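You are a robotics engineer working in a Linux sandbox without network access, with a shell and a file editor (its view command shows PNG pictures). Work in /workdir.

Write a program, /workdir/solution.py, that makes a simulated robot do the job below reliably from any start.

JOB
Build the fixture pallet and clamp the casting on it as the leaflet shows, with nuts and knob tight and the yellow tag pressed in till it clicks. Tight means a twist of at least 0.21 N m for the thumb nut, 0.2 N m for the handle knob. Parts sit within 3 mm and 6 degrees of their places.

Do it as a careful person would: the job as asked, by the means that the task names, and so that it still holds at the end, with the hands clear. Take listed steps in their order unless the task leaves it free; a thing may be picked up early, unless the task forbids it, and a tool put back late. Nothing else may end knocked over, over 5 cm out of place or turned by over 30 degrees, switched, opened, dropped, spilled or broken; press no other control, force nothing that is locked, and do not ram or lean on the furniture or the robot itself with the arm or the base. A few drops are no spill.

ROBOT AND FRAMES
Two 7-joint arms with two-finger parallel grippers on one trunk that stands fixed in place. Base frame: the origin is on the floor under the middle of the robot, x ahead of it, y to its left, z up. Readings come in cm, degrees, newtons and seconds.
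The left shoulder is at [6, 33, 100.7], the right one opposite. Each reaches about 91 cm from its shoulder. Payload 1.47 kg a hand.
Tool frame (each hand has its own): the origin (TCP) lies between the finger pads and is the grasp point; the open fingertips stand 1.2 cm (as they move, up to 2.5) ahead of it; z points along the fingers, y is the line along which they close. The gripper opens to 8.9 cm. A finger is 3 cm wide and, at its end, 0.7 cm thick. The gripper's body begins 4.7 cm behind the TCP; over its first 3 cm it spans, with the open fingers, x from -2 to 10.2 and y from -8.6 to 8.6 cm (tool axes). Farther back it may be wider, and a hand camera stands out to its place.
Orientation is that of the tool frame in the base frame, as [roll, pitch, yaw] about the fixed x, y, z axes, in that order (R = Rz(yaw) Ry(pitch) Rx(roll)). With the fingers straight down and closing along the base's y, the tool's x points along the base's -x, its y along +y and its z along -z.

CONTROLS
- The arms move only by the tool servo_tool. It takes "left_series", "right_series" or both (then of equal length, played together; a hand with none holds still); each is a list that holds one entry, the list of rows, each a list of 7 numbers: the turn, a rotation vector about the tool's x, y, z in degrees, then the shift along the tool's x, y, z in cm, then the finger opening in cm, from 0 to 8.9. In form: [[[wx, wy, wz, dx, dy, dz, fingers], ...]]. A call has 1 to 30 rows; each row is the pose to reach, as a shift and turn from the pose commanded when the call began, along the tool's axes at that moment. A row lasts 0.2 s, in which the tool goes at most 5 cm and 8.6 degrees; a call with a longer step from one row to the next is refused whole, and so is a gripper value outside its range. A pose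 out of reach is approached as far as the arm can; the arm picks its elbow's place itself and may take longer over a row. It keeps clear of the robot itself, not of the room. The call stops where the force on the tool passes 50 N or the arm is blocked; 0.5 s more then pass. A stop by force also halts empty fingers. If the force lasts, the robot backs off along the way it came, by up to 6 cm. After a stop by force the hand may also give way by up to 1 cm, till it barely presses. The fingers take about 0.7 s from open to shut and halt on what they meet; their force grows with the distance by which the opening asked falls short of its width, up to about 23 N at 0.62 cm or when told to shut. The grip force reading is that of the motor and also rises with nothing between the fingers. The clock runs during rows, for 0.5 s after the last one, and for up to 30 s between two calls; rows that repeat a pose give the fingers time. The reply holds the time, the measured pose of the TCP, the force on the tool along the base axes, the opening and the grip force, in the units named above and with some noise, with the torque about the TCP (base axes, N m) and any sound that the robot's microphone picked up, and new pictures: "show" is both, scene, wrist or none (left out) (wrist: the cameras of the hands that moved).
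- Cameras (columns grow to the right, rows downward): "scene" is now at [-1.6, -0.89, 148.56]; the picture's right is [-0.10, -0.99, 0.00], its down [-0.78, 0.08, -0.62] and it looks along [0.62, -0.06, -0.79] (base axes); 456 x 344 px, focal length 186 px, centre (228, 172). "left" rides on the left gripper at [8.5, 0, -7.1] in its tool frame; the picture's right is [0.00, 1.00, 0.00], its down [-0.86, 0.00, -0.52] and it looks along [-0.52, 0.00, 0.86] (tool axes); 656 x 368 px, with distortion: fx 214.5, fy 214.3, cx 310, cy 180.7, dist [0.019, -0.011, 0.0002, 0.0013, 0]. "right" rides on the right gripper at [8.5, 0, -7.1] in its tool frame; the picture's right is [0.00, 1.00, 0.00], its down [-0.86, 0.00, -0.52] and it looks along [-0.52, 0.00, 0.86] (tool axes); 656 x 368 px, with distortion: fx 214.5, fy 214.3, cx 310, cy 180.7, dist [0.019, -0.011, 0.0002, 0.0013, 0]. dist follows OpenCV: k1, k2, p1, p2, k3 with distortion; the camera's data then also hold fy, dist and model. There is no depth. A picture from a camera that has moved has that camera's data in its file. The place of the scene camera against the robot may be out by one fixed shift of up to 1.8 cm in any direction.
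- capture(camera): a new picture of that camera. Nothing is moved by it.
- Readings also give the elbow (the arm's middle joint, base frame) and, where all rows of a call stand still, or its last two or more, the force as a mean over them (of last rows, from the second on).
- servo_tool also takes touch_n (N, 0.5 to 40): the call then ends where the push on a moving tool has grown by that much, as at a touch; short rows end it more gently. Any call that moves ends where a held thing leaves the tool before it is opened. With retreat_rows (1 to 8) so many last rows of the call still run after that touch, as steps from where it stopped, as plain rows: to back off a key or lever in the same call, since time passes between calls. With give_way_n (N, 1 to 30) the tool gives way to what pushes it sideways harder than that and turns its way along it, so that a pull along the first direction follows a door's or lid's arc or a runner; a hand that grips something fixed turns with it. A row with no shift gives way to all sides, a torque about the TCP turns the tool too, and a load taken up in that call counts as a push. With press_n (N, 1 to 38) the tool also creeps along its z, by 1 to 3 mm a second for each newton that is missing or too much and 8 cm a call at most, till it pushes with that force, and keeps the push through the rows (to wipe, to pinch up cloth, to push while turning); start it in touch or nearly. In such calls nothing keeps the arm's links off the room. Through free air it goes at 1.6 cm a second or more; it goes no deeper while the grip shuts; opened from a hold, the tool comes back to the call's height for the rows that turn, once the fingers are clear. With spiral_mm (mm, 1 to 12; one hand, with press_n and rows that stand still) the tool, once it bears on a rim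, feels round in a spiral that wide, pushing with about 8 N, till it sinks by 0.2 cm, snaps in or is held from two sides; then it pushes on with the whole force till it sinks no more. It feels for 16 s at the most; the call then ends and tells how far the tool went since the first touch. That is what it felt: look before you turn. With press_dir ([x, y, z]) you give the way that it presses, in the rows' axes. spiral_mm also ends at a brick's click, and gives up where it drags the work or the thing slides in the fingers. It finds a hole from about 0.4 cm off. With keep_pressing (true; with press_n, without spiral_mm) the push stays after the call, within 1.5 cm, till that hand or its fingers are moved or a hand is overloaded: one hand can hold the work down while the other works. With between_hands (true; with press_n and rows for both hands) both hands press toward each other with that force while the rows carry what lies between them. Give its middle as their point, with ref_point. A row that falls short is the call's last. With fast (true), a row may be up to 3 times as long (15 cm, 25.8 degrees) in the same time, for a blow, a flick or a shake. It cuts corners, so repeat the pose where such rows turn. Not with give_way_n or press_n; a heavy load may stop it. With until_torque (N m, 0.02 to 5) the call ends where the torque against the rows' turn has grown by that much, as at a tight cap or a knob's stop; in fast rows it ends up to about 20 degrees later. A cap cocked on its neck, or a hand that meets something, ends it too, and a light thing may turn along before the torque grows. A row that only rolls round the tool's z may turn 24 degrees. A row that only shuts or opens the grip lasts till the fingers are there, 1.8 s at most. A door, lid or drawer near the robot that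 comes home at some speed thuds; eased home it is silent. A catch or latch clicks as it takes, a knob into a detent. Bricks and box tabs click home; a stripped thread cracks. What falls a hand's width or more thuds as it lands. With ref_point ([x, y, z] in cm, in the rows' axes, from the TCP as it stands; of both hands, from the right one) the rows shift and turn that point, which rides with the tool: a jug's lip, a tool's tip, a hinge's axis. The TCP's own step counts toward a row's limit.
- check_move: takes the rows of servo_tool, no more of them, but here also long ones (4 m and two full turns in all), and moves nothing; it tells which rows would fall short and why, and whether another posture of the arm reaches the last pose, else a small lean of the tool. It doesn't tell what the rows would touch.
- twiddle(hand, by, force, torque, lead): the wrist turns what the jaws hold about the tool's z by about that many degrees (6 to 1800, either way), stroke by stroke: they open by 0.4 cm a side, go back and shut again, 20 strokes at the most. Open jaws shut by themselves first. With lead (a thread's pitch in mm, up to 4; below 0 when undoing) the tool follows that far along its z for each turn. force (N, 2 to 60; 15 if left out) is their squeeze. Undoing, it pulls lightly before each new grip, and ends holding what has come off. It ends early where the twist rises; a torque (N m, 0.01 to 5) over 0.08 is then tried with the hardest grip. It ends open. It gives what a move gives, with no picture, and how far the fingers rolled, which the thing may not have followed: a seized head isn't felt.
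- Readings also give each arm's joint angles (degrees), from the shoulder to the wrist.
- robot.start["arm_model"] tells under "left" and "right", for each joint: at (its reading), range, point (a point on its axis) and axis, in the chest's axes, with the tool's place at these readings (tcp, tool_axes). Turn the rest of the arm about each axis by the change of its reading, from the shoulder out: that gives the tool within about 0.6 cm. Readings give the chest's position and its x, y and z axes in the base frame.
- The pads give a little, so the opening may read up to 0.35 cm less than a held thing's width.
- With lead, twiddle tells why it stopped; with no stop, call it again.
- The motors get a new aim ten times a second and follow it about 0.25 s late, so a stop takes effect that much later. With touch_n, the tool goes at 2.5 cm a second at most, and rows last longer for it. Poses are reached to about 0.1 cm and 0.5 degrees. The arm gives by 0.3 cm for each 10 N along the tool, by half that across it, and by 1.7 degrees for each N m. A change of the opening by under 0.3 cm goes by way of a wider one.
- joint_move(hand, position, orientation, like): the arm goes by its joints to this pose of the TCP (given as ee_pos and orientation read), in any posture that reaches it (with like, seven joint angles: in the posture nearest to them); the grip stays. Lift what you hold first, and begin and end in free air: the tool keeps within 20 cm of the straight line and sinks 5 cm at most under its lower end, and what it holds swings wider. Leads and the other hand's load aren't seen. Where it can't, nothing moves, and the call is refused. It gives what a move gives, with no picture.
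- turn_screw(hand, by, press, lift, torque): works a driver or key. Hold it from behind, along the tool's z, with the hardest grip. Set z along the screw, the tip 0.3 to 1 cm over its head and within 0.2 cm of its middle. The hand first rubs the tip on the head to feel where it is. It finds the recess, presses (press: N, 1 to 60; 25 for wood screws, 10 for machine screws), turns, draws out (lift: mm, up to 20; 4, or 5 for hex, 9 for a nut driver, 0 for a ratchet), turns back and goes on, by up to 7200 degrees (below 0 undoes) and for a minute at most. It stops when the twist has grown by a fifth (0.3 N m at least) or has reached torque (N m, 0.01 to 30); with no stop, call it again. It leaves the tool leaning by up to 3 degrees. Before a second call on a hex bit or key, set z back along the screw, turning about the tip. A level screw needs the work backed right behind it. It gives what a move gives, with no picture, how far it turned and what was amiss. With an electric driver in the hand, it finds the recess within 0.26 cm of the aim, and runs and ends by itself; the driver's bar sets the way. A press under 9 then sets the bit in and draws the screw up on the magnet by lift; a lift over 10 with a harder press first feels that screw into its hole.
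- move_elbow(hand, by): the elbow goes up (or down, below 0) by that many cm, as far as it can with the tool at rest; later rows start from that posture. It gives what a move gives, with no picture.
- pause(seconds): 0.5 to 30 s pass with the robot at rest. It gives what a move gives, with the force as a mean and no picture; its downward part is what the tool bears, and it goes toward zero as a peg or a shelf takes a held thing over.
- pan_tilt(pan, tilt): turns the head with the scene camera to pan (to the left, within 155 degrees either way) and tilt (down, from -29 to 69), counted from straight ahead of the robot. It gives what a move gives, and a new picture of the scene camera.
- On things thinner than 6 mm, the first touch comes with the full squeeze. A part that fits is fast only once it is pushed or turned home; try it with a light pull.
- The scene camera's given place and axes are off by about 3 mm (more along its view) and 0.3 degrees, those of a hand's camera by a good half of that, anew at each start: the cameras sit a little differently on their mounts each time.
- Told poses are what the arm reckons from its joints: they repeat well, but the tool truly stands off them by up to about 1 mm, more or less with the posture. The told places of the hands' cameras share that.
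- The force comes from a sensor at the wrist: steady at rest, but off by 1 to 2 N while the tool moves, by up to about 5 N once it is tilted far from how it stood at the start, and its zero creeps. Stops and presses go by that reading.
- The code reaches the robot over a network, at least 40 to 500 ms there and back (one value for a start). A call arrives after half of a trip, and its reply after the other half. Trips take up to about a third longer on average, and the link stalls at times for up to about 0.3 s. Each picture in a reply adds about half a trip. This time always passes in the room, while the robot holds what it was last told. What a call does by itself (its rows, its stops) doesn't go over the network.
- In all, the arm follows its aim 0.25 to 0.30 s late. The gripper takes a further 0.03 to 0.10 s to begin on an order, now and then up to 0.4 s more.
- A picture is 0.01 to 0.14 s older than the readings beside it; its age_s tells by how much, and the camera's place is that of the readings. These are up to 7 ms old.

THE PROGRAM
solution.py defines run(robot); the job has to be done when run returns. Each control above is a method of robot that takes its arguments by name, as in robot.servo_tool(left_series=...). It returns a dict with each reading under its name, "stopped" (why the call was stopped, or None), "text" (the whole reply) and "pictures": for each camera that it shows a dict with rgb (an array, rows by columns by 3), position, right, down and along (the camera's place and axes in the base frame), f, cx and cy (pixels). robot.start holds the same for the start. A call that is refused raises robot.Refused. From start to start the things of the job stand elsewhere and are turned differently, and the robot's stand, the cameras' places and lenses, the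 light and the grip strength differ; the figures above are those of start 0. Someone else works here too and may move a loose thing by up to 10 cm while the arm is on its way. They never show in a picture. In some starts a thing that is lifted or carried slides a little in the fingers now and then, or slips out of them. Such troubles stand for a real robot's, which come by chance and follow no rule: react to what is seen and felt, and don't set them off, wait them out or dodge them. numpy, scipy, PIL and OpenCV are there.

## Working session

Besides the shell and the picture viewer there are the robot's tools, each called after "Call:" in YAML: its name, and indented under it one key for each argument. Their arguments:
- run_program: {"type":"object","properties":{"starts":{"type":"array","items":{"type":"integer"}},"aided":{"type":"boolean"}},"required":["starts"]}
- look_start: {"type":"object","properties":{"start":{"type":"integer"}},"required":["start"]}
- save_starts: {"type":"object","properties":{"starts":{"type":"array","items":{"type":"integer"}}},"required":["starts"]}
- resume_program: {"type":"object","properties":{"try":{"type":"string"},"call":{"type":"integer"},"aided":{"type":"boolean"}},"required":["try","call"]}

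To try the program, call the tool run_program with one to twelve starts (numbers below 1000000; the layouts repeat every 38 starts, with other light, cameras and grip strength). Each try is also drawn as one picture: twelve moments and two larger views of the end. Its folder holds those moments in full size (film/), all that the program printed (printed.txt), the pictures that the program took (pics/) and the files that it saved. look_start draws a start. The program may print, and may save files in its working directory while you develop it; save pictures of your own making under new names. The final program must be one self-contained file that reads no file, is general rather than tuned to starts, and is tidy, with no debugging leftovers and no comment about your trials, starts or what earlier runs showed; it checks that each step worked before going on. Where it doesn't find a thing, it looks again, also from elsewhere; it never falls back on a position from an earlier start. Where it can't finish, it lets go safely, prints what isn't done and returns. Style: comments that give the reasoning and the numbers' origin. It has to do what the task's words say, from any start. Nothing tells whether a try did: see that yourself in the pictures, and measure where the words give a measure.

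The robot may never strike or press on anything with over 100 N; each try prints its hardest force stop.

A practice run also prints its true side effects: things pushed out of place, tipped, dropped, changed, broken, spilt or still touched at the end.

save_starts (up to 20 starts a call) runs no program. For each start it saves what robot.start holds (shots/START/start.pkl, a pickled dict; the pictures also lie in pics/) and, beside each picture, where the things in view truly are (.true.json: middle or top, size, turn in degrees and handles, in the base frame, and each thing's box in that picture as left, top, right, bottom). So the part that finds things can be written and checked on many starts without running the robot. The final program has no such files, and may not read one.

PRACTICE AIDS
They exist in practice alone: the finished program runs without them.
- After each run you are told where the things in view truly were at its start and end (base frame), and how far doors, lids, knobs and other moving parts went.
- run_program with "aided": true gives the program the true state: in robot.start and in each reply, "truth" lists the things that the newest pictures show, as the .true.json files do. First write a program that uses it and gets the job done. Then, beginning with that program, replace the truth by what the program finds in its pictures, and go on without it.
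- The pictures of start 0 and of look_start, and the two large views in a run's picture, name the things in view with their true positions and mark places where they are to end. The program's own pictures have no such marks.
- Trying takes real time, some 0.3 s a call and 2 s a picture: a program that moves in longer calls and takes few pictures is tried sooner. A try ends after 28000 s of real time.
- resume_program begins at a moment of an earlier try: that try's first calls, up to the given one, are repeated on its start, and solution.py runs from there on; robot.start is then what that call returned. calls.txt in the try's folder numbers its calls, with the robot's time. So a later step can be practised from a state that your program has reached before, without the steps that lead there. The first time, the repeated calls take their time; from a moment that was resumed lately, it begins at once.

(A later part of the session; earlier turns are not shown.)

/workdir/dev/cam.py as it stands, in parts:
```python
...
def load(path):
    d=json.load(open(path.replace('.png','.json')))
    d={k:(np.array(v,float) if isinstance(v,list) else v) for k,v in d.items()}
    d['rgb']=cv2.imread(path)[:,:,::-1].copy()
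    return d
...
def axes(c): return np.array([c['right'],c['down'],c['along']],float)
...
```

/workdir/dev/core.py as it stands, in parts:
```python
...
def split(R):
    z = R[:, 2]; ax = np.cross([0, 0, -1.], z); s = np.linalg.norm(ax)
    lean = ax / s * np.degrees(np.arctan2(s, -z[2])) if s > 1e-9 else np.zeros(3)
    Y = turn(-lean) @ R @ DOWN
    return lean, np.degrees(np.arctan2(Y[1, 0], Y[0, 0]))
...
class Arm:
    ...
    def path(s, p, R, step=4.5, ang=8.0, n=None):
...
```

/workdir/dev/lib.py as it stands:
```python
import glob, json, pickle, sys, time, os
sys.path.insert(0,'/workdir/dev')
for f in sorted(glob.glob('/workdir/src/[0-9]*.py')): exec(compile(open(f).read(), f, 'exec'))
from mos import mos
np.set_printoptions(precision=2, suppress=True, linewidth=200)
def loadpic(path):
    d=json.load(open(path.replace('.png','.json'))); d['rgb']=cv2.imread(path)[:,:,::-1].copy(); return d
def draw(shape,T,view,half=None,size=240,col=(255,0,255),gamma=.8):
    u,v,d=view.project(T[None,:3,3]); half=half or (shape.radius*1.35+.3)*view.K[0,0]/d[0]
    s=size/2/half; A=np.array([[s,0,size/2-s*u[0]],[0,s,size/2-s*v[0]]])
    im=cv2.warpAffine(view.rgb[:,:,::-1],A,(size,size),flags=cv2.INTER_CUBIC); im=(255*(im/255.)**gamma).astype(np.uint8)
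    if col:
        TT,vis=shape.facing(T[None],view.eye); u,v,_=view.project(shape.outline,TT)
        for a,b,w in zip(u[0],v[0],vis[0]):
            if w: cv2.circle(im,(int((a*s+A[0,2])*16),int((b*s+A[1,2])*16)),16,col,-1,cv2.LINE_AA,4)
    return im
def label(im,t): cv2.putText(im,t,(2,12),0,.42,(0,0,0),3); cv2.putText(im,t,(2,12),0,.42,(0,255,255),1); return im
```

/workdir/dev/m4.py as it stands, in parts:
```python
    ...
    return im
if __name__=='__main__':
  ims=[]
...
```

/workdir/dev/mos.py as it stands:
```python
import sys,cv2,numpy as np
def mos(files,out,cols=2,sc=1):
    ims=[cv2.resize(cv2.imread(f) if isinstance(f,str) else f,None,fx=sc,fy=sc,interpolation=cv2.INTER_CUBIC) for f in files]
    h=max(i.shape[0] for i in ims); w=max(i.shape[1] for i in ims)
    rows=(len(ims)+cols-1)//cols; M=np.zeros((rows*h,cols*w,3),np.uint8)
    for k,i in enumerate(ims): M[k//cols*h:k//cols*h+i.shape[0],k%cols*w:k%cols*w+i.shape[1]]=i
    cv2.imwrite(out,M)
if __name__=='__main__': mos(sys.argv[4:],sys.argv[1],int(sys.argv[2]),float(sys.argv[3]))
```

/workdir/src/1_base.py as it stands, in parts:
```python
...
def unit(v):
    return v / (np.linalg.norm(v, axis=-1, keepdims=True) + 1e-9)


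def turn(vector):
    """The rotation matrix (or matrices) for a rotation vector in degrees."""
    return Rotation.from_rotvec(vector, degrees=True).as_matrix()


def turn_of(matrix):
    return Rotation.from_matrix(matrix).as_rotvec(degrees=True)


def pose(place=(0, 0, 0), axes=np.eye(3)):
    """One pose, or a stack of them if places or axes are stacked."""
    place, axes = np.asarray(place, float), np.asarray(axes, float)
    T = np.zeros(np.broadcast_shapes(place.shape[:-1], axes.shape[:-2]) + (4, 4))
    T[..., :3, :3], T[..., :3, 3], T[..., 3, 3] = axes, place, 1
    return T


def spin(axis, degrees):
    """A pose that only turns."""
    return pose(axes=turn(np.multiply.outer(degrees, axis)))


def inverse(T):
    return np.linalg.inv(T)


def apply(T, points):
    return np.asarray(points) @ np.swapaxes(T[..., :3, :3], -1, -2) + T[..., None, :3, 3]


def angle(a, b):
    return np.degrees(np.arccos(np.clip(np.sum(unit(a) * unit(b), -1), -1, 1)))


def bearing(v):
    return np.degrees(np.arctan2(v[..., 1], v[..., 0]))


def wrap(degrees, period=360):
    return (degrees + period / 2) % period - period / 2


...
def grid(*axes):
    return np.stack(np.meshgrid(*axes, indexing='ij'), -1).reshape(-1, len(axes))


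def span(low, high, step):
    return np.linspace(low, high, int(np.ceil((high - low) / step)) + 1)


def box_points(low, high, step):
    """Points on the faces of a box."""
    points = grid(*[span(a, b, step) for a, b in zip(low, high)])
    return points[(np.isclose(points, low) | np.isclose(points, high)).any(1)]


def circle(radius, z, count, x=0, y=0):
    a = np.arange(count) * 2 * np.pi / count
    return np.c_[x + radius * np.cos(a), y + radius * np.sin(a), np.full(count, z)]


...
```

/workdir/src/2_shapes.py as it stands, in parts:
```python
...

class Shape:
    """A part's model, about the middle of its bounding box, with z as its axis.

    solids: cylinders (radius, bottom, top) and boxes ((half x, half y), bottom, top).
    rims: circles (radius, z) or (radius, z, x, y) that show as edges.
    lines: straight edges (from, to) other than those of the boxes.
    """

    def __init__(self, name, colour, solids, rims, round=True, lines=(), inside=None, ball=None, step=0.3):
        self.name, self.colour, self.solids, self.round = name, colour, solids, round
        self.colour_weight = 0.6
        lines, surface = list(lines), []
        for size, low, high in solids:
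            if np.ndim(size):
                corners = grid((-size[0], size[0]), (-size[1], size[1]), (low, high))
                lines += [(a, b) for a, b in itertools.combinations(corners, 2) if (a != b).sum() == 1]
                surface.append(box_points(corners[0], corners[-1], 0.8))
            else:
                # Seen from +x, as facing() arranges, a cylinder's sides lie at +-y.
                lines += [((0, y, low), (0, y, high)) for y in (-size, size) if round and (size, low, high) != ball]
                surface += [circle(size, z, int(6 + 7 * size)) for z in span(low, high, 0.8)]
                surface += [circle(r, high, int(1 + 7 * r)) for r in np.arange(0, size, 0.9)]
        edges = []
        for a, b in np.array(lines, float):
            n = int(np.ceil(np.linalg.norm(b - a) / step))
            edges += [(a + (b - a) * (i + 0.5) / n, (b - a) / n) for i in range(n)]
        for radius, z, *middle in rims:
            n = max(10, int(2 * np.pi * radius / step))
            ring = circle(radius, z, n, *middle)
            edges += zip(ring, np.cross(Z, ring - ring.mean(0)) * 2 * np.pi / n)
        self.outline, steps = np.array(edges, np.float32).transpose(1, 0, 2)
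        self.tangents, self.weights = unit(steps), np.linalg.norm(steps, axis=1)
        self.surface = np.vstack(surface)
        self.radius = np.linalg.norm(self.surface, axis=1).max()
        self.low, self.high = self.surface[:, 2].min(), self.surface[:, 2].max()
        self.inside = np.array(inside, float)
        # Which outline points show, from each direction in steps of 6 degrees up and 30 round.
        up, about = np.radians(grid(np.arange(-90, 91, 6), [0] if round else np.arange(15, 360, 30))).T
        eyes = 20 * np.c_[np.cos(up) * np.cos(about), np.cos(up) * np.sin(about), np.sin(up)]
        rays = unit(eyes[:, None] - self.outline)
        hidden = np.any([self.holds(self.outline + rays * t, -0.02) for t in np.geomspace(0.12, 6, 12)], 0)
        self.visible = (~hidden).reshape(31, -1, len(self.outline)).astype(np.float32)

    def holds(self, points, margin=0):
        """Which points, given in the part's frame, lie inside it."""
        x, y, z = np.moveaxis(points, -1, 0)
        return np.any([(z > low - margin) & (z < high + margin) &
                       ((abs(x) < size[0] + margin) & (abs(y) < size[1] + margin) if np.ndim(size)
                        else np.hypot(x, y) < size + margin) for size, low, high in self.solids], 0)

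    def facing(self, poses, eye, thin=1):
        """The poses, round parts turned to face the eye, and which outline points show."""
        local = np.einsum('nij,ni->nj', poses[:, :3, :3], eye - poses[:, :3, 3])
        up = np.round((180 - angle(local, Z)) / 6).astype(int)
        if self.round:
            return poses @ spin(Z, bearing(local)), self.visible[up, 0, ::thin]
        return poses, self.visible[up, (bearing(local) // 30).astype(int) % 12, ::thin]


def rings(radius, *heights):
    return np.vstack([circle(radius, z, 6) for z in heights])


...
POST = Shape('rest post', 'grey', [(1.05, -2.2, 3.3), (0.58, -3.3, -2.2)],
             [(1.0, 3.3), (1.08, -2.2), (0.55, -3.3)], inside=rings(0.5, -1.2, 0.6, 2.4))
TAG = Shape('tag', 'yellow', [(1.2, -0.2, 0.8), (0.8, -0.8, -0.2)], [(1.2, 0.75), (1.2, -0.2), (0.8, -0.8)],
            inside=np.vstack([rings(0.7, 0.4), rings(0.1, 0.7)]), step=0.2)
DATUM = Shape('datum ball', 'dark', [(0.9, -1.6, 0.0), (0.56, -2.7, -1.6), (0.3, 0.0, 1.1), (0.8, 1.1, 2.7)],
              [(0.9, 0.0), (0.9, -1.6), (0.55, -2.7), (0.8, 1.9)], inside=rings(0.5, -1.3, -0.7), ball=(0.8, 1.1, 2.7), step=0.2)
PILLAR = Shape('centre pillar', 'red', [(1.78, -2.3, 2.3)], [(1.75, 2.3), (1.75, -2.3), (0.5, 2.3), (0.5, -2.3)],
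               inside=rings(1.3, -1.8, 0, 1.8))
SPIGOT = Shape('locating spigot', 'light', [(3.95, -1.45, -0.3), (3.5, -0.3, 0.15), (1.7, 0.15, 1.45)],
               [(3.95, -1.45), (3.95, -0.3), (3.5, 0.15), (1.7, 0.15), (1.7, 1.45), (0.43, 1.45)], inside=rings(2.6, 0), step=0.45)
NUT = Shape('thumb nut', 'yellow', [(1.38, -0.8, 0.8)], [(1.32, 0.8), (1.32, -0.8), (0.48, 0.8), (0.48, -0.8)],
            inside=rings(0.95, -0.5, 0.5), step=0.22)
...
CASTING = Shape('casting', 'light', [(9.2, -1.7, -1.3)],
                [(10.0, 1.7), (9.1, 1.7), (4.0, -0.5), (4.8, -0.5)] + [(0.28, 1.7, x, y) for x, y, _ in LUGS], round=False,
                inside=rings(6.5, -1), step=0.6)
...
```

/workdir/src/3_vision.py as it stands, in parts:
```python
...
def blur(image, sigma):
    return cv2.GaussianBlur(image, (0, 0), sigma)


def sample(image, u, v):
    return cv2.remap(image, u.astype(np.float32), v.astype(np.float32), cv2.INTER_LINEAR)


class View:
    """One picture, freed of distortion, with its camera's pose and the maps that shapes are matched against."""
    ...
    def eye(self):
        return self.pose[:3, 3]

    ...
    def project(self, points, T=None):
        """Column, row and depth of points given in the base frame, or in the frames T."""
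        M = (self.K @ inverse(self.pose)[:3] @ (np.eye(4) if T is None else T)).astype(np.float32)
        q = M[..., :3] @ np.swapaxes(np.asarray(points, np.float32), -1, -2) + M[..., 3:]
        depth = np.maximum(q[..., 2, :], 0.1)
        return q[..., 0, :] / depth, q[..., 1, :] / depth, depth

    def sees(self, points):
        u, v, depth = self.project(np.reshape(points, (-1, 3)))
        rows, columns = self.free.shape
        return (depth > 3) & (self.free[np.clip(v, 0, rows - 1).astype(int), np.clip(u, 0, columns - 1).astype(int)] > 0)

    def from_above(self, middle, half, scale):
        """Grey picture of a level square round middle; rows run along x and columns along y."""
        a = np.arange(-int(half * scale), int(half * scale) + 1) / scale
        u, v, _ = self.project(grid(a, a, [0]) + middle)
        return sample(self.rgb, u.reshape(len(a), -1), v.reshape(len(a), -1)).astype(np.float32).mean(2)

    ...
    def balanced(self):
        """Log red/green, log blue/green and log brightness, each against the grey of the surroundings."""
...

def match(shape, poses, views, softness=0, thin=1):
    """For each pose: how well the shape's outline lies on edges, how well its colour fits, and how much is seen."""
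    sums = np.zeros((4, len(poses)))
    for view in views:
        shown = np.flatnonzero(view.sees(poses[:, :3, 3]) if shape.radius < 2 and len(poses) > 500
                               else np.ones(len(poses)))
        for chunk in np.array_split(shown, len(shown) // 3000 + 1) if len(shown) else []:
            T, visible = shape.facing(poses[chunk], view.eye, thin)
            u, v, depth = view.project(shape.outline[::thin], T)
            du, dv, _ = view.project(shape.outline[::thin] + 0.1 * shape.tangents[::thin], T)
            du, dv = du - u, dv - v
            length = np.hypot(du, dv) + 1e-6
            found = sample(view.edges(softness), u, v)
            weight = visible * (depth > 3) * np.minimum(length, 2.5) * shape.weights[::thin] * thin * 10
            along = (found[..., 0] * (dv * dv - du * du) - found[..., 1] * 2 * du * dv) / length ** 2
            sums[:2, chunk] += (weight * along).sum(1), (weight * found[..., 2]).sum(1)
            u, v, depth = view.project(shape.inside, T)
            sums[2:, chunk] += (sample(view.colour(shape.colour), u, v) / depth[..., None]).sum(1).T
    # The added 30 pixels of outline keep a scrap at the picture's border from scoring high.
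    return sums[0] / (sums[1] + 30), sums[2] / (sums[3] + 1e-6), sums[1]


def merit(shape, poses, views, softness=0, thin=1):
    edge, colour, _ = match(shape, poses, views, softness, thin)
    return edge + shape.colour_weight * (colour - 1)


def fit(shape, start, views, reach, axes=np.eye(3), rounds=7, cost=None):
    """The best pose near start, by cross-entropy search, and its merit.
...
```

View /workdir/pics/a.png

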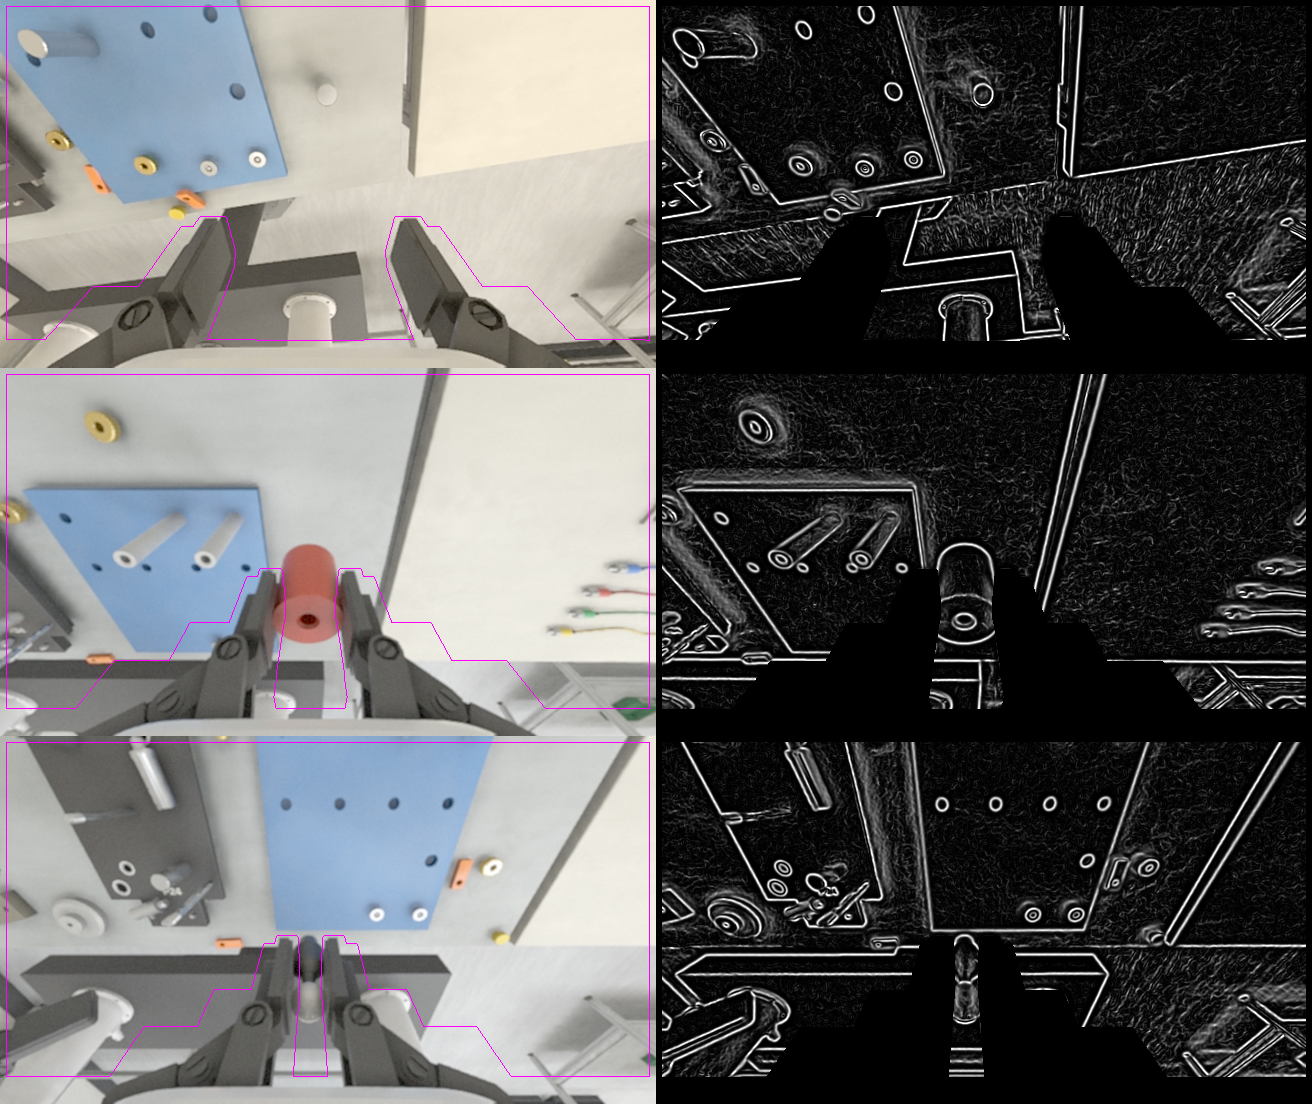

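```bash
cd /workdir; cat > src/4_world.py <<'E'

# ---------------------------------------------------------------- the pallet

PLATE = 77.1        # height of the pallet's top
# The bushes in the pallet's frame (x away from the robot), with the radii of their bright rings.
BUSHES = np.array([[7.4, 4.0, 0], [7.4, -4.0, 0], [-7.4, 4.0, 0], [-7.4, -4.0, 0], [10.6, -6.6, 0], [-10.4, 6.2, 0]])
BUSH_RINGS = [(0.62, 1.03)] * 5 + [(0.85, 1.25)]


def peak(score):
    """Where a map is highest, to a fraction of a cell, counted from its middle; None if on its border."""
    i, j = np.unravel_index(score.argmax(), score.shape)
    if not (0 < i < score.shape[0] - 1 and 0 < j < score.shape[1] - 1):
        return None
    shift = [0.5 * (a - c) / (a - 2 * b + c - 1e-9) for a, b, c in (score[i - 1:i + 2, j], score[i, j - 1:j + 2])]
    return np.array([i, j]) + shift - (np.array(score.shape) - 1) / 2


def rough_pallet(scene):
    """The pallet within about 3 cm, as the dark plate with its tongue in the head's picture."""
    middle = np.array([60, 5, PLATE])
    template = np.ones((82, 47), np.float32)        # 2 cells a cm, centred on the plate
    template[16:66, 6:41] = template[5:16, 14:33] = 0
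    score = cv2.matchTemplate(np.log(scene.from_above(middle, 48, 2) + 10), template[:72], cv2.TM_CCOEFF_NORMED)
    found = peak(score)
    if found is None or score.max() < 0.5:
        return None
    return pose(middle + np.r_[found / 2 + (2.5, 0), 0])


def sight_bushes(view, pallet, slack):
    """The pixels of the bushes that show whole within slack of where they are expected."""
    sightings = []
    for k, place in enumerate(apply(pallet, BUSHES)):
        if view.sees(place + circle(1.6, 0, 6)).all() and angle(view.eye - place, Z) < 58:
            inner, outer = BUSH_RINGS[k]
            a = np.arange(-int(12 * outer + 5), int(12 * outer + 5) + 1) / 12
            radius = np.hypot(*np.meshgrid(a, a))
            template = blur(((radius > inner) & (radius < outer)).astype(np.float32), 1.2)
            score = cv2.matchTemplate(view.from_above(place, outer + 0.45 + slack, 12), template, cv2.TM_CCOEFF_NORMED)
            found = peak(score)
            if found is not None and score.max() > 0.8:
                u, v, _ = view.project([place + np.r_[found / 12, 0]])
                sightings.append((k, u[0], v[0]))
    return sightings


def small(step):
    """A pose from a shift and a turn."""
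    return pose(step[:3], turn(step[3:6]))


def calibrate(views, pallet):
    """Finds the pallet and how each camera truly sits on its hand, from the bushes seen at many turns of the wrists.

    views maps each hand to its views, which get the corrected mounts. Returns the pallet, what each arm's own
    error adds to its place, and the number of sightings by the worse camera.
    """
    def unpack(v):
        return pose(pallet[:3, 3] + v[:3], turn(Z * v[3]) @ pallet[:3, :3]), v[4:16].reshape(2, 6), v[16:].reshape(2, 3)

    def misses(v):
        place, mounts, errors = unpack(v)
        # The cameras are off by about 0.2 cm and 0.2 degrees, the arms by up to 0.1 cm, a sighting by 0.3 pixels.
        rows = [v[4:16] / 0.2, v[16:] / 0.06, [(place[2, 3] - PLATE) / 0.03]]
        for side, mount, error in zip(views, mounts, errors):
            for view, sightings in seen[side]:
                view.mount = small(mount)
                u, w, _ = view.project(apply(place, BUSHES[sightings[:, 0].astype(int)]) + error)
                rows += [(u - sightings[:, 1]) / 0.3, (w - sightings[:, 2]) / 0.3]
        return np.concatenate(rows)

    # Bushes lie 3.7 cm apart at the least, so first try starts that are near enough not to mix them up.
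    starts = [pose(np.r_[shift, 0]) @ pallet for shift in grid((-3, -1.5, 0, 1.5, 3), (-1.5, 0, 1.5))]
    pallet = max(starts, key=lambda T: sum(len(sight_bushes(v, T, 1.1)) for side in views for v in views[side]))
    for slack in (1.3, 0.4):
        seen = {side: [(v, np.array(s)) for v in views[side] if (s := sight_bushes(v, pallet, slack))] for side in views}
        result = least_squares(lambda v: misses(v - 10), np.full(22, 10.), loss='soft_l1', diff_step=1e-3)
        pallet, mounts, errors = unpack(result.x - 10)
        for side, mount in zip(views, mounts):
            for view in views[side]:
                view.mount = small(mount)
    return pallet, dict(zip(views, errors)), min(sum(len(s) for _, s in seen[side]) for side in views)

E
cat >> dev/lib.py <<'E'
RUNS=sorted(glob.glob('/workdir/runs/011_*'))+sorted(glob.glob('/workdir/runs/008_*'))
def survey_data(run):
    views={s:[View(loadpic(f),opening=8.9) for f in sorted(glob.glob(f'{run}/pics/*_{s}.png'))[1:]] for s in ('left','right')}
    scene=View(loadpic(sorted(glob.glob(f'{run}/pics/*_scene.png'))[-1]))
    truth=pickle.load(open(f'{run}/truth.pkl','rb')) if os.path.exists(f'{run}/truth.pkl') else []
    return views,scene,truth
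def calibrated(run):
    views,scene,truth=survey_data(run); f=f'{run}/cal.pkl'
    if not os.path.exists(f):
        P,err,n=calibrate(views,rough_pallet(scene)); pickle.dump((P,err,{s:views[s][0].mount for s in views}),open(f,'wb'))
    P,err,m=pickle.load(open(f,'rb'))
    for s in views:
        for v in views[s]: v.mount=m[s]
    return views,scene,truth,P,err
E
cat > dev/t2.py <<'E'
from lib import *
for run in RUNS:
    views,scene,truth=survey_data(run); t=time.time()
    P0=rough_pallet(scene); P,err,n=calibrate(views,P0)
    pickle.dump((P,err,{s:views[s][0].mount for s in views}),open(f'{run}/cal.pkl','wb'))
    res=[]
    for s in views:
        for v in views[s]:
            for k,u,w in sight_bushes(v,P,.4):
                a,b,_=v.project(apply(P,BUSHES[k:k+1])+err[s]); res.append([a[0]-u,b[0]-w])
    print(run[-11:],P0[:2,3],P[:3,3],round(bearing(P[:3,0]),2),n,len(res),np.std(res,0),*err.values(),*[np.r_[views[s][0].mount[:3,3],turn_of(views[s][0].mount[:3,:3])] for s in views],round(time.time()-t,1))
E
python3 dev/t2.py
```

```text
/011_start1 [59.63  2.41] [57.94  1.1  77.11] 0.08 17 34 [0.21 0.13] [ 0.03 -0.    0.02] [-0.03  0.    0.04] [ 0.04 -0.05 -0.17 -0.07 -0.09  0.32] [ 0.1   0.17 -0.14 -0.   -0.01 -0.23] 1.4
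011_start11 [62.95  7.16] [62.96  6.1  77.13] -0.04 17 36 [0.38 0.24] [0.   0.   0.07] [-0.01 -0.    0.05] [-0.1   0.01 -0.37  0.02  0.3   0.15] [ 0.03 -0.05 -0.17 -0.03  0.03  0.08] 1.5
011_start12 [58.26  6.57] [58.02  6.04 77.13] 0.01 16 35 [0.11 0.18] [0.03 0.02 0.18] [-0.03 -0.02  0.02] [ 0.09  0.15 -0.11 -0.14  0.05 -0.02] [-0.16 -0.01  0.14  0.    0.07  0.11] 1.4
011_start21 [53.41 11.37] [53.04 11.19 77.16] 0.17 16 35 [0.82 0.35] [0.02 0.   0.09] [-0.02 -0.    0.18] [ 0.08 -0.21 -0.18 -0.59 -0.09 -0.11] [-0.13 -0.03 -0.46 -0.06  0.05  0.06] 1.7
011_start22 [57.54 11.5 ] [58.07 10.99 77.14] -0.17 16 36 [0.52 0.38] [-0.01 -0.05  0.13] [0.01 0.05 0.05] [-0.03 -0.31 -0.18 -0.38  0.26 -0.02] [-0.04 -0.03 -0.   -0.47  0.31  0.2 ] 1.6
011_start24 [53.69 10.6 ] [52.95 10.97 77.14] -0.08 16 37 [0.16 0.19] [-0.03 -0.01  0.06] [0.03 0.01 0.13] [ 0.05  0.07  0.   -0.3   0.13  0.16] [-0.04  0.09 -0.26 -0.25  0.17  0.12] 1.5
/011_start3 [57.79 11.32] [57.86 10.97 77.1 ] 0.02 16 36 [0.17 0.13] [0.01 0.01 0.03] [-0.01 -0.01 -0.01] [ 0.14  0.2   0.26  0.1  -0.1  -0.05] [ 0.28  0.23  0.1  -0.03 -0.14 -0.02] 1.5
011_start33 [58.71 11.89] [57.9  11.07 77.14] -0.05 16 36 [0.41 0.38] [ 0.05 -0.03  0.07] [-0.05  0.03  0.07] [ 0.21 -0.14 -0.22 -0.39 -0.15  0.23] [-0.26  0.11 -0.21 -0.2   0.23  0.24] 1.6
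/011_start4 [64.44 11.6 ] [63.09 11.01 77.11] 0.11 16 37 [0.23 0.25] [ 0.07 -0.01  0.12] [-0.07  0.01 -0.02] [-0.07  0.04 -0.17 -0.02 -0.16  0.14] [-0.07  0.12 -0.07 -0.04 -0.   -0.03] 1.5
/011_start6 [68.49 11.2 ] [68.06 11.05 77.13] -0.04 16 36 [0.24 0.19] [-0.03 -0.09  0.07] [0.03 0.09 0.06] [-0.09  0.07 -0.15 -0.09  0.16 -0.22] [-0.18  0.11  0.04 -0.1   0.19  0.21] 1.5
/011_start8 [58.03  0.94] [57.95  0.95 77.13] 0.05 16 37 [0.37 0.28] [0.   0.03 0.06] [-0.   -0.03  0.04] [ 0.2  -0.19 -0.11 -0.16 -0.1   0.05] [ 0.08  0.1   0.19 -0.17 -0.07  0.01] 1.2
/011_start9 [63.44  6.6 ] [63.11  6.07 77.12] 0.03 16 35 [0.15 0.12] [ 0.01 -0.04  0.12] [-0.01  0.04  0.02] [-0.2   0.13 -0.2  -0.07 -0.09  0.11] [ 0.1  -0.03  0.06  0.09 -0.16 -0.  ] 1.1
/008_start0 [63.35 -3.58] [63.09 -4.   77.1 ] 0.01 21 43 [0.18 0.09] [-0.02 -0.03  0.02] [ 0.02  0.03 -0.02] [ 0.04 -0.07 -0.22 -0.1   0.14  0.03] [-0.01  0.02 -0.07 -0.11 -0.04 -0.13] 2.1
008_start23 [53.31  5.69] [53.03  5.97 77.11] -0.0 18 39 [0.17 0.08] [0.04 0.01 0.03] [-0.04 -0.01 -0.  ] [-0.04  0.19 -0.05 -0.16  0.05  0.06] [ 0.01  0.1   0.22  0.08  0.19 -0.03] 1.0
008_start32 [49.12 10.97] [48.06 10.89 77.09] 0.0 18 37 [0.1  0.16] [ 0.01 -0.   -0.08] [-0.01  0.    0.01] [ 0.04  0.02  0.57 -0.12  0.05 -0.25] [ 0.03  0.05  0.34 -0.05  0.02  0.04] 1.2
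/008_start5 [67.73  1.86] [67.98  1.02 77.08] 0.11 18 37 [0.22 0.2 ] [ 0.08 -0.01 -0.02] [-0.09  0.01 -0.07] [ 0.01 -0.14  0.39  0.17 -0.2   0.  ] [-0.07 -0.04  0.24 -0.13  0.09  0.02] 1.4
```

```bash
cd /workdir; cat runs/011_start21/pics/005_left.json; echo; cat > dev/t2.py <<'E'
from lib import *
for run in ['runs/011_start21','runs/011_start22']:
    views,scene,truth,P,err=calibrated(run)
    for s in views:
        fs=sorted(glob.glob(f'{run}/pics/*_{s}.png'))[1:]
        for v,f in zip(views[s],fs):
            res=[]
            for k,u,w in sight_bushes(v,P,.4):
                a,b,_=v.project(apply(P,BUSHES[k:k+1])+err[s]); res.append([k,a[0]-u,b[0]-w])
            if res: print(f[-13:],loadpic(f).get('age_s'),np.array(res).T.round(1).tolist())
E
python3 dev/t2.py
```

```text
{"position": [48.53, 57.32, 102.93], "right": [0.4962, -0.8682, 0.0026], "down": [-0.7431, -0.4232, 0.5185], "along": [-0.449, -0.2592, -0.8551], "f": 214.5, "cx": 310.0, "cy": 180.7, "fy": 214.3, "dist": [0.019, -0.011, 0.0002, 0.0013, 0], "model": "radial", "age_s": 0.111}
/005_left.png 0.111 [[5.0], [-0.7], [0.1]]
/006_left.png 0.103 [[0.0], [1.7], [-0.0]]
/007_left.png 0.108 [[2.0, 3.0, 5.0], [-0.4, -0.1, -0.7], [-0.8, -0.8, -0.7]]
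/009_left.png 0.123 [[0.0, 1.0, 4.0], [-2.4, -2.5, -2.6], [0.6, 0.6, 0.6]]
/010_left.png 0.123 [[0.0, 2.0, 5.0], [0.0, 0.2, 0.1], [-0.2, -0.2, -0.1]]
/012_left.png 0.108 [[1.0, 2.0, 3.0, 4.0, 5.0], [0.6, 0.0, 0.1, 0.8, 0.1], [0.1, 0.1, 0.1, 0.2, 0.1]]
/013_left.png 0.116 [[0.0, 5.0], [0.2, 0.1], [0.4, -0.1]]
/015_left.png 0.116 [[5.0], [-0.7], [0.1]]
007_right.png 0.113 [[1.0, 3.0, 4.0], [0.0, 0.1, -0.0], [-0.1, -0.4, -0.1]]
010_right.png 0.094 [[3.0], [-0.3], [0.4]]
013_right.png 0.121 [[0.0, 1.0, 2.0, 4.0, 5.0], [0.1, -0.3, 0.0, -0.4, 0.1], [0.5, 0.4, 0.1, 0.4, 0.0]]
015_right.png 0.121 [[2.0, 3.0, 5.0], [0.0, -0.1, 0.1], [-0.2, -0.1, -0.3]]
016_right.png 0.1 [[0.0, 1.0, 3.0, 4.0], [0.1, 0.1, 0.0, -0.1], [0.1, -0.0, -0.4, 0.0]]
/005_left.png 0.099 [[5.0], [-0.2], [0.1]]
/006_left.png 0.095 [[0.0], [0.9], [-0.2]]
/007_left.png 0.083 [[2.0, 3.0, 5.0], [0.4, 0.9, -0.0], [-0.8, -0.7, -0.6]]
/009_left.png 0.113 [[0.0, 1.0, 3.0, 4.0], [-0.5, -0.4, -0.8, -0.3], [0.2, 0.3, 0.1, 0.1]]
/010_left.png 0.107 [[0.0, 2.0, 5.0], [-0.2, 0.4, 0.4], [-0.5, 0.0, 0.2]]
/012_left.png 0.094 [[1.0, 2.0, 3.0, 4.0, 5.0], [-0.2, 0.1, 0.1, -0.4, 0.1], [0.2, -0.0, -0.0, 0.2, -0.0]]
/013_left.png 0.093 [[0.0, 5.0], [0.0, 0.5], [0.2, -0.1]]
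/015_left.png 0.108 [[5.0], [-0.2], [0.1]]
007_right.png 0.104 [[1.0, 3.0, 4.0], [0.3, 0.7, 0.5], [-0.8, -0.2, -0.9]]
010_right.png 0.095 [[3.0], [0.2], [0.3]]
013_right.png 0.115 [[0.0, 1.0, 2.0, 4.0, 5.0], [-1.1, -0.7, -1.0, -0.6, -1.2], [0.2, 0.3, 0.7, 0.3, 0.8]]
015_right.png 0.096 [[2.0, 3.0, 5.0], [-0.1, 0.3, -0.0], [-0.3, -0.2, -0.1]]
016_right.png 0.083 [[0.0, 1.0, 3.0, 4.0], [-0.1, 0.2, 0.5, 0.1], [0.2, -0.1, 0.1, -0.3]]
```

```bash
cd /workdir; cat >> dev/lib.py <<'E'
KINDS={s.name:s for s in (POST,TAG,DATUM,PILLAR,SPIGOT,NUT,BLOCK,KNOB,SLEEVE,CASTING,FINGER,WASHER)}
def best_views(views,p,n=4):
    vs=[v for v in views if v.sees(p)[0]]
    return sorted(vs,key=lambda v:np.linalg.norm(v.eye-p))[:n]
E
cat > dev/t3.py <<'E'
from lib import *
import collections
out=collections.defaultdict(list); ims=collections.defaultdict(list)
for run in [r for r in RUNS if r.split('start')[1] in '1 12 24 3 9 0 23 32 5'.split()]:
    views,scene,truth,P,err=calibrated(run); V=views['left']+views['right']
    for t in truth:
        S=KINDS.get(t['name'])
        if S is None: print(t); continue
        if t['tilt']!=0: continue
        T=pose(t['centre'],turn(Z*t['yaw'])); vs=best_views(V,T[:3,3])
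        if not vs: continue
        F,sc=fit(S,T,vs,[.2,.2,.2,0,0,0 if S.round else 3]); e,c,_=match(S,F[None],vs)
        col=np.median(np.vstack([sample(v.balanced(),*v.project(S.inside,F[None])[:2])[0] for v in vs]),0)
        out[S.name].append(np.r_[F[:3,3]-T[:3,3],wrap(bearing(F[:3,0])-t['yaw']),e,c,col])
        if len(ims[S.name])<2: ims[S.name]+=[draw(S,F,v,size=320) for v in vs[:2]]
for k,v in out.items(): v=np.array(v); print(f'{k:16s}',len(v),'mean',v.mean(0),'sd',v[:,:4].std(0),'min',v[:,4:].min(0),'max',v[:,6:].max(0))
mos(sum(ims.values(),[]),'pics/a.png',6)
E
time python3 dev/t3.py
```

```text
rest post        31 mean [ 0.01 -0.02 -0.1   0.    0.7   0.96 -0.03  0.06 -0.37] sd [0.1  0.08 0.09 0.  ] min [ 0.47  0.65 -0.2   0.   -0.54] max [ 0.03  0.27 -0.07]
centre pillar    7 mean [-0.01 -0.01 -0.08  0.    0.97  0.9   0.99 -0.16 -0.03] sd [0.08 0.07 0.04 0.  ] min [ 0.88  0.87  0.91 -0.24 -0.45] max [ 1.07 -0.1   0.14]
locating spigot  9 mean [ 0.02 -0.01 -0.1   0.    0.78  1.    0.01  0.01  0.14] sd [0.07 0.06 0.11 0.  ] min [0.71 1.   0.01 0.   0.03] max [0.02 0.01 0.22]
datum ball       9 mean [-0.01 -0.01 -0.24  0.    0.62  0.86  0.01 -0.02 -1.07] sd [0.09 0.04 0.08 0.  ] min [ 0.53  0.73  0.   -0.05 -1.27] max [ 0.02 -0.01 -0.82]
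handle block     9 mean [-0.04 -0.04 -0.16  0.05  0.81  0.69  0.05 -0.13 -0.22] sd [0.08 0.08 0.11 0.27] min [ 0.66  0.45  0.05 -0.15 -0.33] max [ 0.06 -0.11 -0.07]
casting          9 mean [ 0.05 -0.   -0.09 -0.    0.89  0.99  0.02  0.   -0.06] sd [0.06 0.05 0.11 0.24] min [ 0.82  0.94  0.02 -0.   -0.14] max [ 0.02  0.01 -0.01]
clamp sleeve     18 mean [ 0.    0.   -0.12  0.    0.8   0.97 -0.02  0.07 -0.33] sd [0.08 0.07 0.04 0.  ] min [ 0.69  0.91 -0.03  0.05 -0.45] max [-0.01  0.09 -0.23]
clamp finger     13 mean [-0.01 -0.03 -0.08 -0.08  0.73  0.93  0.64 -0.49  0.28] sd [0.1  0.09 0.08 0.4 ] min [ 0.49  0.83  0.59 -0.66  0.16] max [ 0.7  -0.36  0.32]
clamp washer     18 mean [-0.   -0.    0.04  0.    0.9   1.   -0.01  0.04  0.24] sd [0.1  0.06 0.06 0.  ] min [ 0.81  1.   -0.05  0.    0.06] max [0.02 0.09 0.38]
thumb nut        15 mean [-0.05 -0.01 -0.19  0.    0.75  0.72  0.15 -0.55  0.16] sd [0.08 0.06 0.06 0.  ] min [ 0.58  0.57  0.07 -0.66 -0.04] max [ 0.21 -0.43  0.3 ]
real	0m13.216s
user	0m13.668s
sys	0m0.407s
```

View /workdir/pics/a.png

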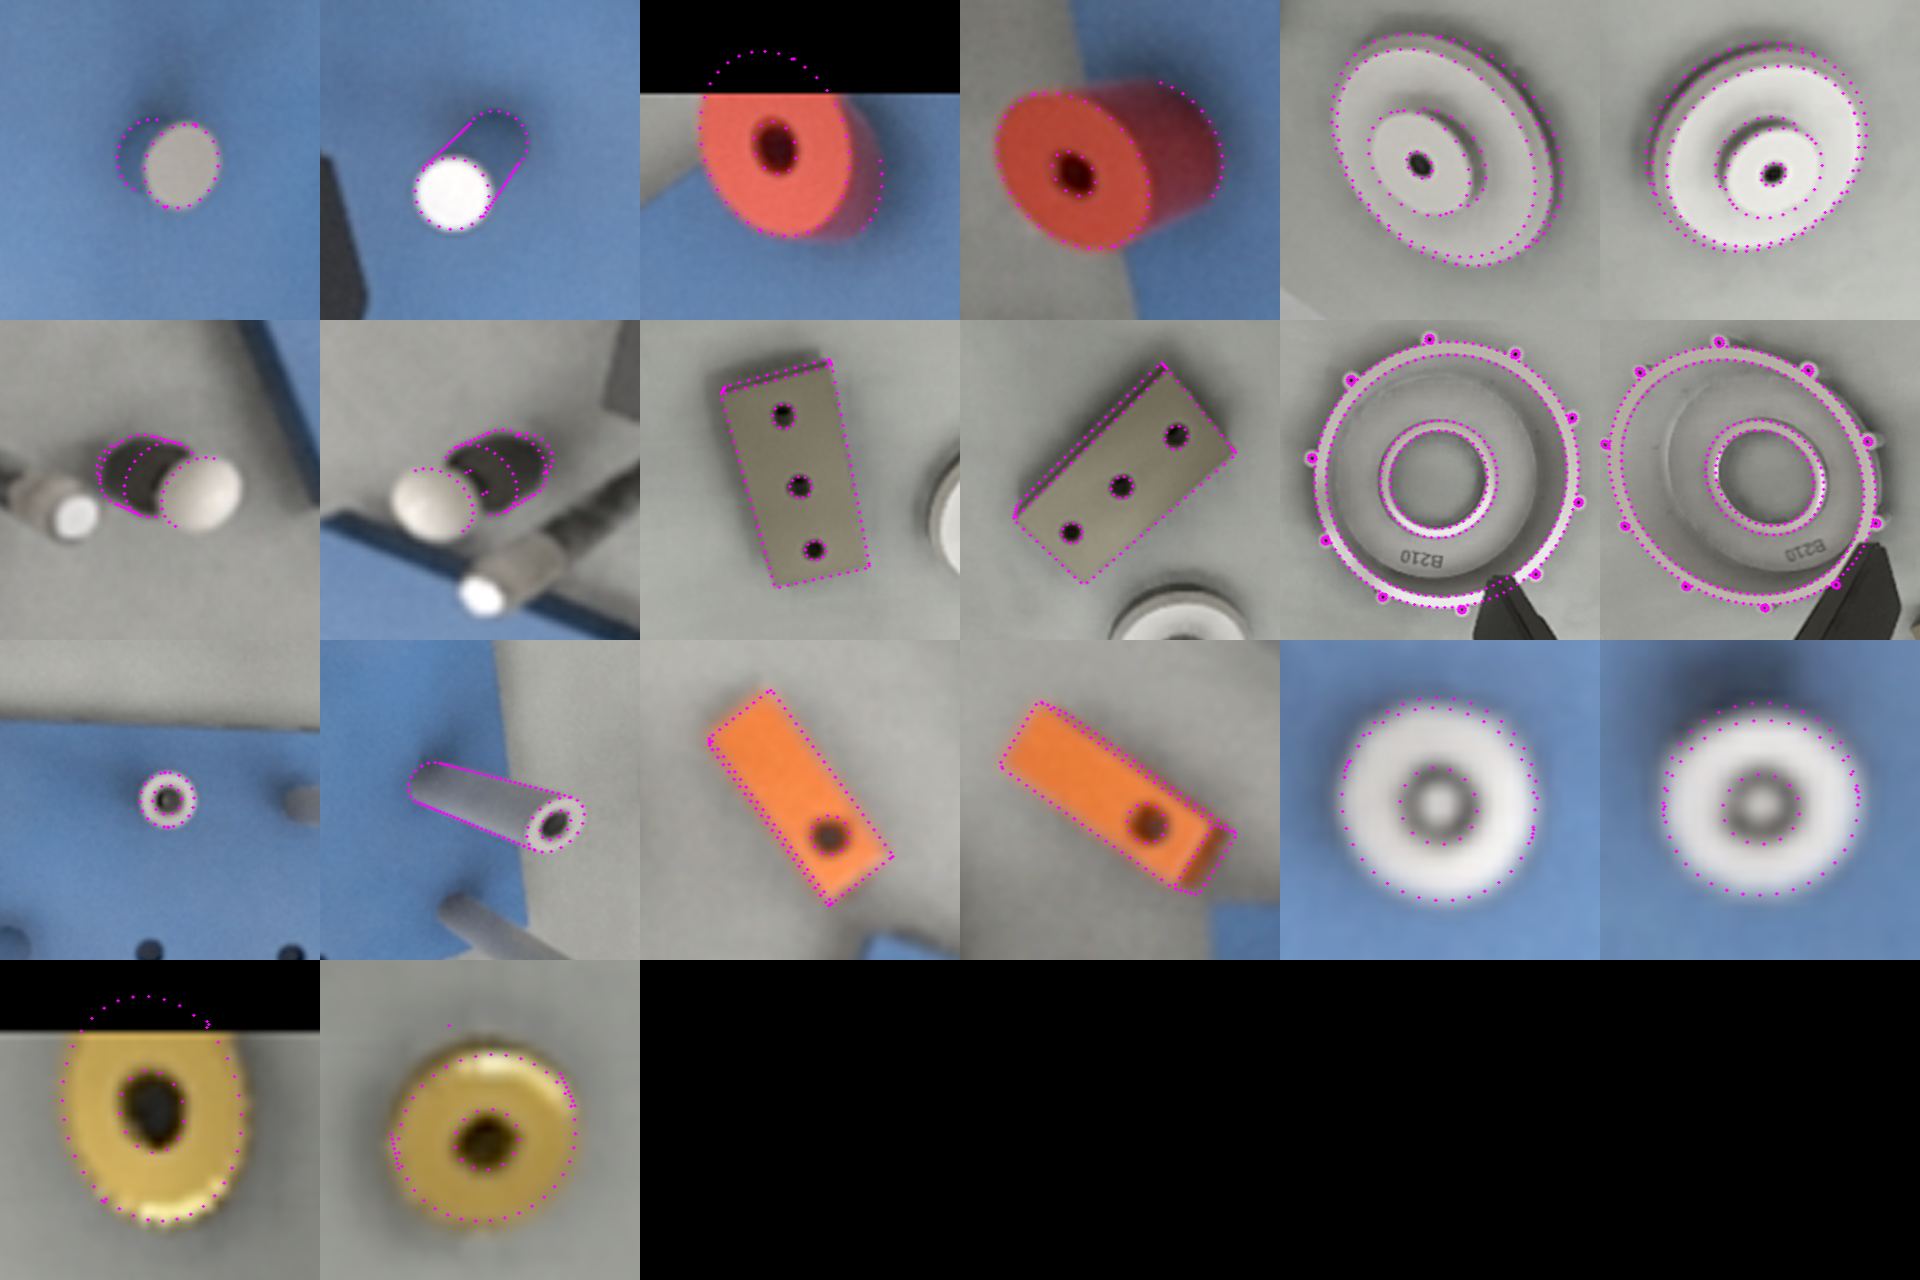

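```bash
cd /workdir; python3 - <<'E'
import re
s=open('src/2_shapes.py').read()
a=s.index('class Shape'); b=s.index('def rings')
new='''class Shape:
    """A part's model, about the middle of its bounding box, with z as its axis.

    solids: cylinders (radius, bottom, top) and boxes ((half x, half y), bottom, top).
    rims: circles (radius, z) or (radius, z, x, y) that show as edges.
    inside: points that show the part's colour from any side.
    ball: (radius, z) of a sphere on the axis.  lines: straight edges other than those of the boxes.
    """

    def __init__(self, name, colour, solids, rims, inside, round=True, ball=None, lines=(), step=0.3):
        self.name, self.colour, self.solids, self.round, self.ball = name, colour, solids, round, ball
        self.inside = np.array(inside, float)
        lines, surface = list(lines), []
        for size, low, high in solids:
            if np.ndim(size):
                corners = grid((-size[0], size[0]), (-size[1], size[1]), (low, high))
                lines += [(a, b) for a, b in itertools.combinations(corners, 2) if (a != b).sum() == 1]
                surface.append(box_points(corners[0], corners[-1], 0.8))
            else:
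                # Seen from +x, as outline() arranges, a cylinder's sides lie at +-y.
                lines += [((0, y, low), (0, y, high)) for y in (-size, size) if round]
                surface += [circle(size, z, int(6 + 7 * size)) for z in span(low, high, 0.8)]
                surface += [circle(r, high, int(1 + 7 * r)) for r in np.arange(0, size, 0.9)]
        if ball:
            surface += [circle(ball[0] * np.cos(a), ball[1] + ball[0] * np.sin(a), 10) for a in (0, np.pi / 4, np.pi / 2)]
        self.surface = np.vstack(surface)
        self.radius = np.linalg.norm(self.surface, axis=1).max()
        self.low, self.high = self.surface[:, 2].min(), self.surface[:, 2].max()

        def ring(radius, middle, axes=np.eye(3)):
            points = circle(radius, 0, max(10, int(2 * np.pi * radius / step)))
            return np.c_[points @ axes.T + middle, np.cross(Z, points) @ axes.T * 2 * np.pi / len(points)]

        # Each row of an outline is a point and the short step along the edge that it stands for.
        edges = [ring(radius, (*(middle or (0, 0)), z)) for radius, z, *middle in rims]
        for a, b in np.array(lines, float):
            n = int(np.ceil(np.linalg.norm(b - a) / step))
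            edges.append([(*(a + (b - a) * (i + 0.5) / n), *((b - a) / n)) for i in range(n)])
        edges, outlines = np.vstack(edges), []
        for up, about in grid(np.arange(-90, 91, 6), [0] if round else np.arange(15, 360, 30)):
            towards = turn(Z * about) @ turn(Y * (90 - up))
            rows = np.vstack([edges, ring(ball[0], Z * ball[1], towards)]) if ball else edges
            rays = unit(20 * towards[:, 2] - rows[:, :3]) * np.geomspace(0.15, 6, 14)[:, None, None]
            outlines.append(rows[~self.holds(rows[:, :3] + rays, -0.07).any(0)])
        self.outlines = np.zeros((len(outlines), max(map(len, outlines)), 6), np.float32)
        for padded, rows in zip(self.outlines, outlines):
            padded[:len(rows)] = rows

    def holds(self, points, margin=0):
        """Which points, given in the part's frame, lie inside it."""
        x, y, z = np.moveaxis(points, -1, 0)
        radius = np.hypot(x, y)
        within = [(z > low - margin) & (z < high + margin) &
                  ((abs(x) < size[0] + margin) & (abs(y) < size[1] + margin) if np.ndim(size) else radius < size + margin)
                  for size, low, high in self.solids]
        return np.any(within + ([np.hypot(radius, z - self.ball[1]) < self.ball[0] + margin] if self.ball else []), 0)

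    def outline(self, poses, eye, thin=1):
        """The poses, round parts turned to face the eye, and the edges that show from there."""
        local = np.einsum('nij,ni->nj', poses[:, :3, :3], eye - poses[:, :3, 3])
        up = np.round((180 - angle(local, Z)) / 6).astype(int)
        if self.round:
            return poses @ spin(Z, bearing(local)), self.outlines[up, ::thin]
        return poses, self.outlines[12 * up + (bearing(local) // 30).astype(int) % 12, ::thin]


'''
s=s[:a]+new+s[b:]
s=s.replace(", (0.3, 0.0, 1.1), (0.8, 1.1, 2.7)]",", (0.3, 0.0, 1.1)]").replace(", (0.8, 1.9)], inside","], inside").replace("ball=(0.8, 1.1, 2.7)","ball=(0.8, 1.9)")
open('src/2_shapes.py','w').write(s)
s=open('src/3_vision.py').read()
a=s.index('def match'); b=s.index('def fit')
s=s[:a]+'''def match(shape, poses, views, softness=0, thin=1):
    """For each pose: how well the shape's outline lies on edges, how well its colour fits, and the pixels of outline seen."""
    sums = np.zeros((4, len(poses)))
    for view in views:
        shown = np.flatnonzero(view.sees(poses[:, :3, 3])) if len(poses) > 500 else np.arange(len(poses))
        for chunk in np.array_split(shown, len(shown) // 1000 + 1) if len(shown) else []:
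            T, edges = shape.outline(poses[chunk], view.eye, thin)
            u, v, depth = view.project(edges[..., :3], T)
            du, dv, _ = view.project(edges[..., :3] + edges[..., 3:], T)
            du, dv = du - u, dv - v
            length = np.hypot(du, dv) + 1e-6
            found = sample(view.edges(softness), u, v)
            weight = length * thin * (depth > 3)
            along = (found[..., 0] * (dv * dv - du * du) - found[..., 1] * 2 * du * dv) / length ** 2
            sums[:2, chunk] += (weight * along).sum(1), (weight * found[..., 2]).sum(1)
            u, v, depth = view.project(shape.inside, T)
            sums[2:, chunk] += (sample(view.colour(shape.colour), u, v) / depth[..., None]).sum(1).T
    # The added 30 pixels of outline keep a scrap at the picture's border from scoring high.
    return sums[0] / (sums[1] + 30), sums[2] / (sums[3] + 1e-6), sums[1]


def merit(shape, poses, views, softness=0, thin=1):
    edge, colour, _ = match(shape, poses, views, softness, thin)
    return edge + 0.6 * (np.minimum(colour, 0.85) - 0.85)


'''+s[b:]
open('src/3_vision.py','w').write(s)
s=open('src/4_world.py').read().replace('PLATE = 77.1 ','PLATE = 77.2 '); open('src/4_world.py','w').write(s)
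s=open('dev/lib.py').read()
s=s.replace("TT,vis=shape.facing(T[None],view.eye); u,v,_=view.project(shape.outline,TT)","TT,E=shape.outline(T[None],view.eye); u,v,_=view.project(E[...,:3],TT); vis=np.abs(E[...,3:]).sum(-1)")
open('dev/lib.py','w').write(s)
E
rm runs/*/cal.pkl
cat > dev/t4.py <<'E'
from lib import *
import collections
def profile(S,T,vs,acc):
    r=np.arange(.1,S.surface[:,:2].max()+1.5+(1 if S is CASTING else 0),.04); z=np.arange(S.low-.4,S.high+.4,.04); ph=np.radians(np.arange(-175,180,10.))
    RR,ZZ=np.meshgrid(r,z[::-1])
    for v in vs:
        TT,_=S.outline(T[None],v.eye)
        if not S.round: TT=TT@spin(Z,bearing((inverse(T)@np.r_[v.eye,1])[:3]))
        for a in ph:
            Pn=np.stack([RR*np.cos(a),RR*np.sin(a),ZZ],-1).reshape(-1,3)
            u,w,d=v.project(Pn,TT[0]); u2,w2,_=v.project(Pn+.05*np.array([-np.sin(a),np.cos(a),0]),TT[0]); du,dv=u2-u,w2-w
            f=sample(v.edges(0),u.reshape(RR.shape),w.reshape(RR.shape)).reshape(-1,3)
            al=((f[:,0]*(dv*dv-du*du)-f[:,1]*2*du*dv)/(du*du+dv*dv)).reshape(RR.shape)
            k=0 if abs(a)<np.pi/2 else 1
            if S.name not in acc: acc[S.name]=np.zeros((4,)+RR.shape)
            acc[S.name][k]+=al; acc[S.name][2+k]+=f[:,2].reshape(RR.shape)
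def render(acc,out,sc=4):
    ims=[]
    for k,a in acc.items():
        S=KINDS[k]; m=np.clip((a[0]+a[1])/(a[2]+a[3]+1e-6),0,1); n=np.clip(a[0]/(a[2]+1e-6),0,1)
        im=cv2.resize((np.dstack([m,m,n])**1.5*255).astype(np.uint8),None,fx=sc,fy=sc,interpolation=cv2.INTER_LINEAR)
        for r in np.arange(.5,12,.5): x=int(((r-.1)/.04+.5)*sc); cv2.line(im,(x,0),(x,im.shape[0]),(0,90,0)); cv2.putText(im,str(r),(x,im.shape[0]-3),0,.35,(0,255,0))
        z1=S.low-.4+.04*(m.shape[0]-1)
        for z in np.arange(-4.5,4.6,.5): y=int(((z1-z)/.04+.5)*sc); cv2.line(im,(0,y),(im.shape[1],y),(0,90,0)); cv2.putText(im,str(z),(0,y),0,.35,(0,255,0))
        ims.append(label(im,k))
    H=max(i.shape[0] for i in ims); cv2.imwrite(out,np.hstack([np.pad(i,((0,H-i.shape[0]),(0,4),(0,0))) for i in ims]))
if __name__=='__main__':
  acc={}
  for run in [r for r in RUNS if r.split('start')[1] in '1 12 24 3 9 0 23 32 5 4 6'.split()]:
    views,scene,truth,P,err=calibrated(run); V=views['left']+views['right']
    for t in truth:
        S=KINDS.get(t['name'])
        if t['tilt']!=0 or S not in (POST,DATUM,PILLAR,NUT,SPIGOT): continue
        T=pose(t['centre'],turn(Z*t['yaw'])); vs=best_views(V,T[:3,3],6)
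        if not vs: continue
        F,sc=fit(S,T,vs,[.2,.2,0,0,0,0]); profile(S,F,vs,acc)
  render(acc,'pics/a.png')
E
time python3 dev/t4.py
```

```text
real	0m36.660s
user	0m37.026s
sys	0m0.479s
```

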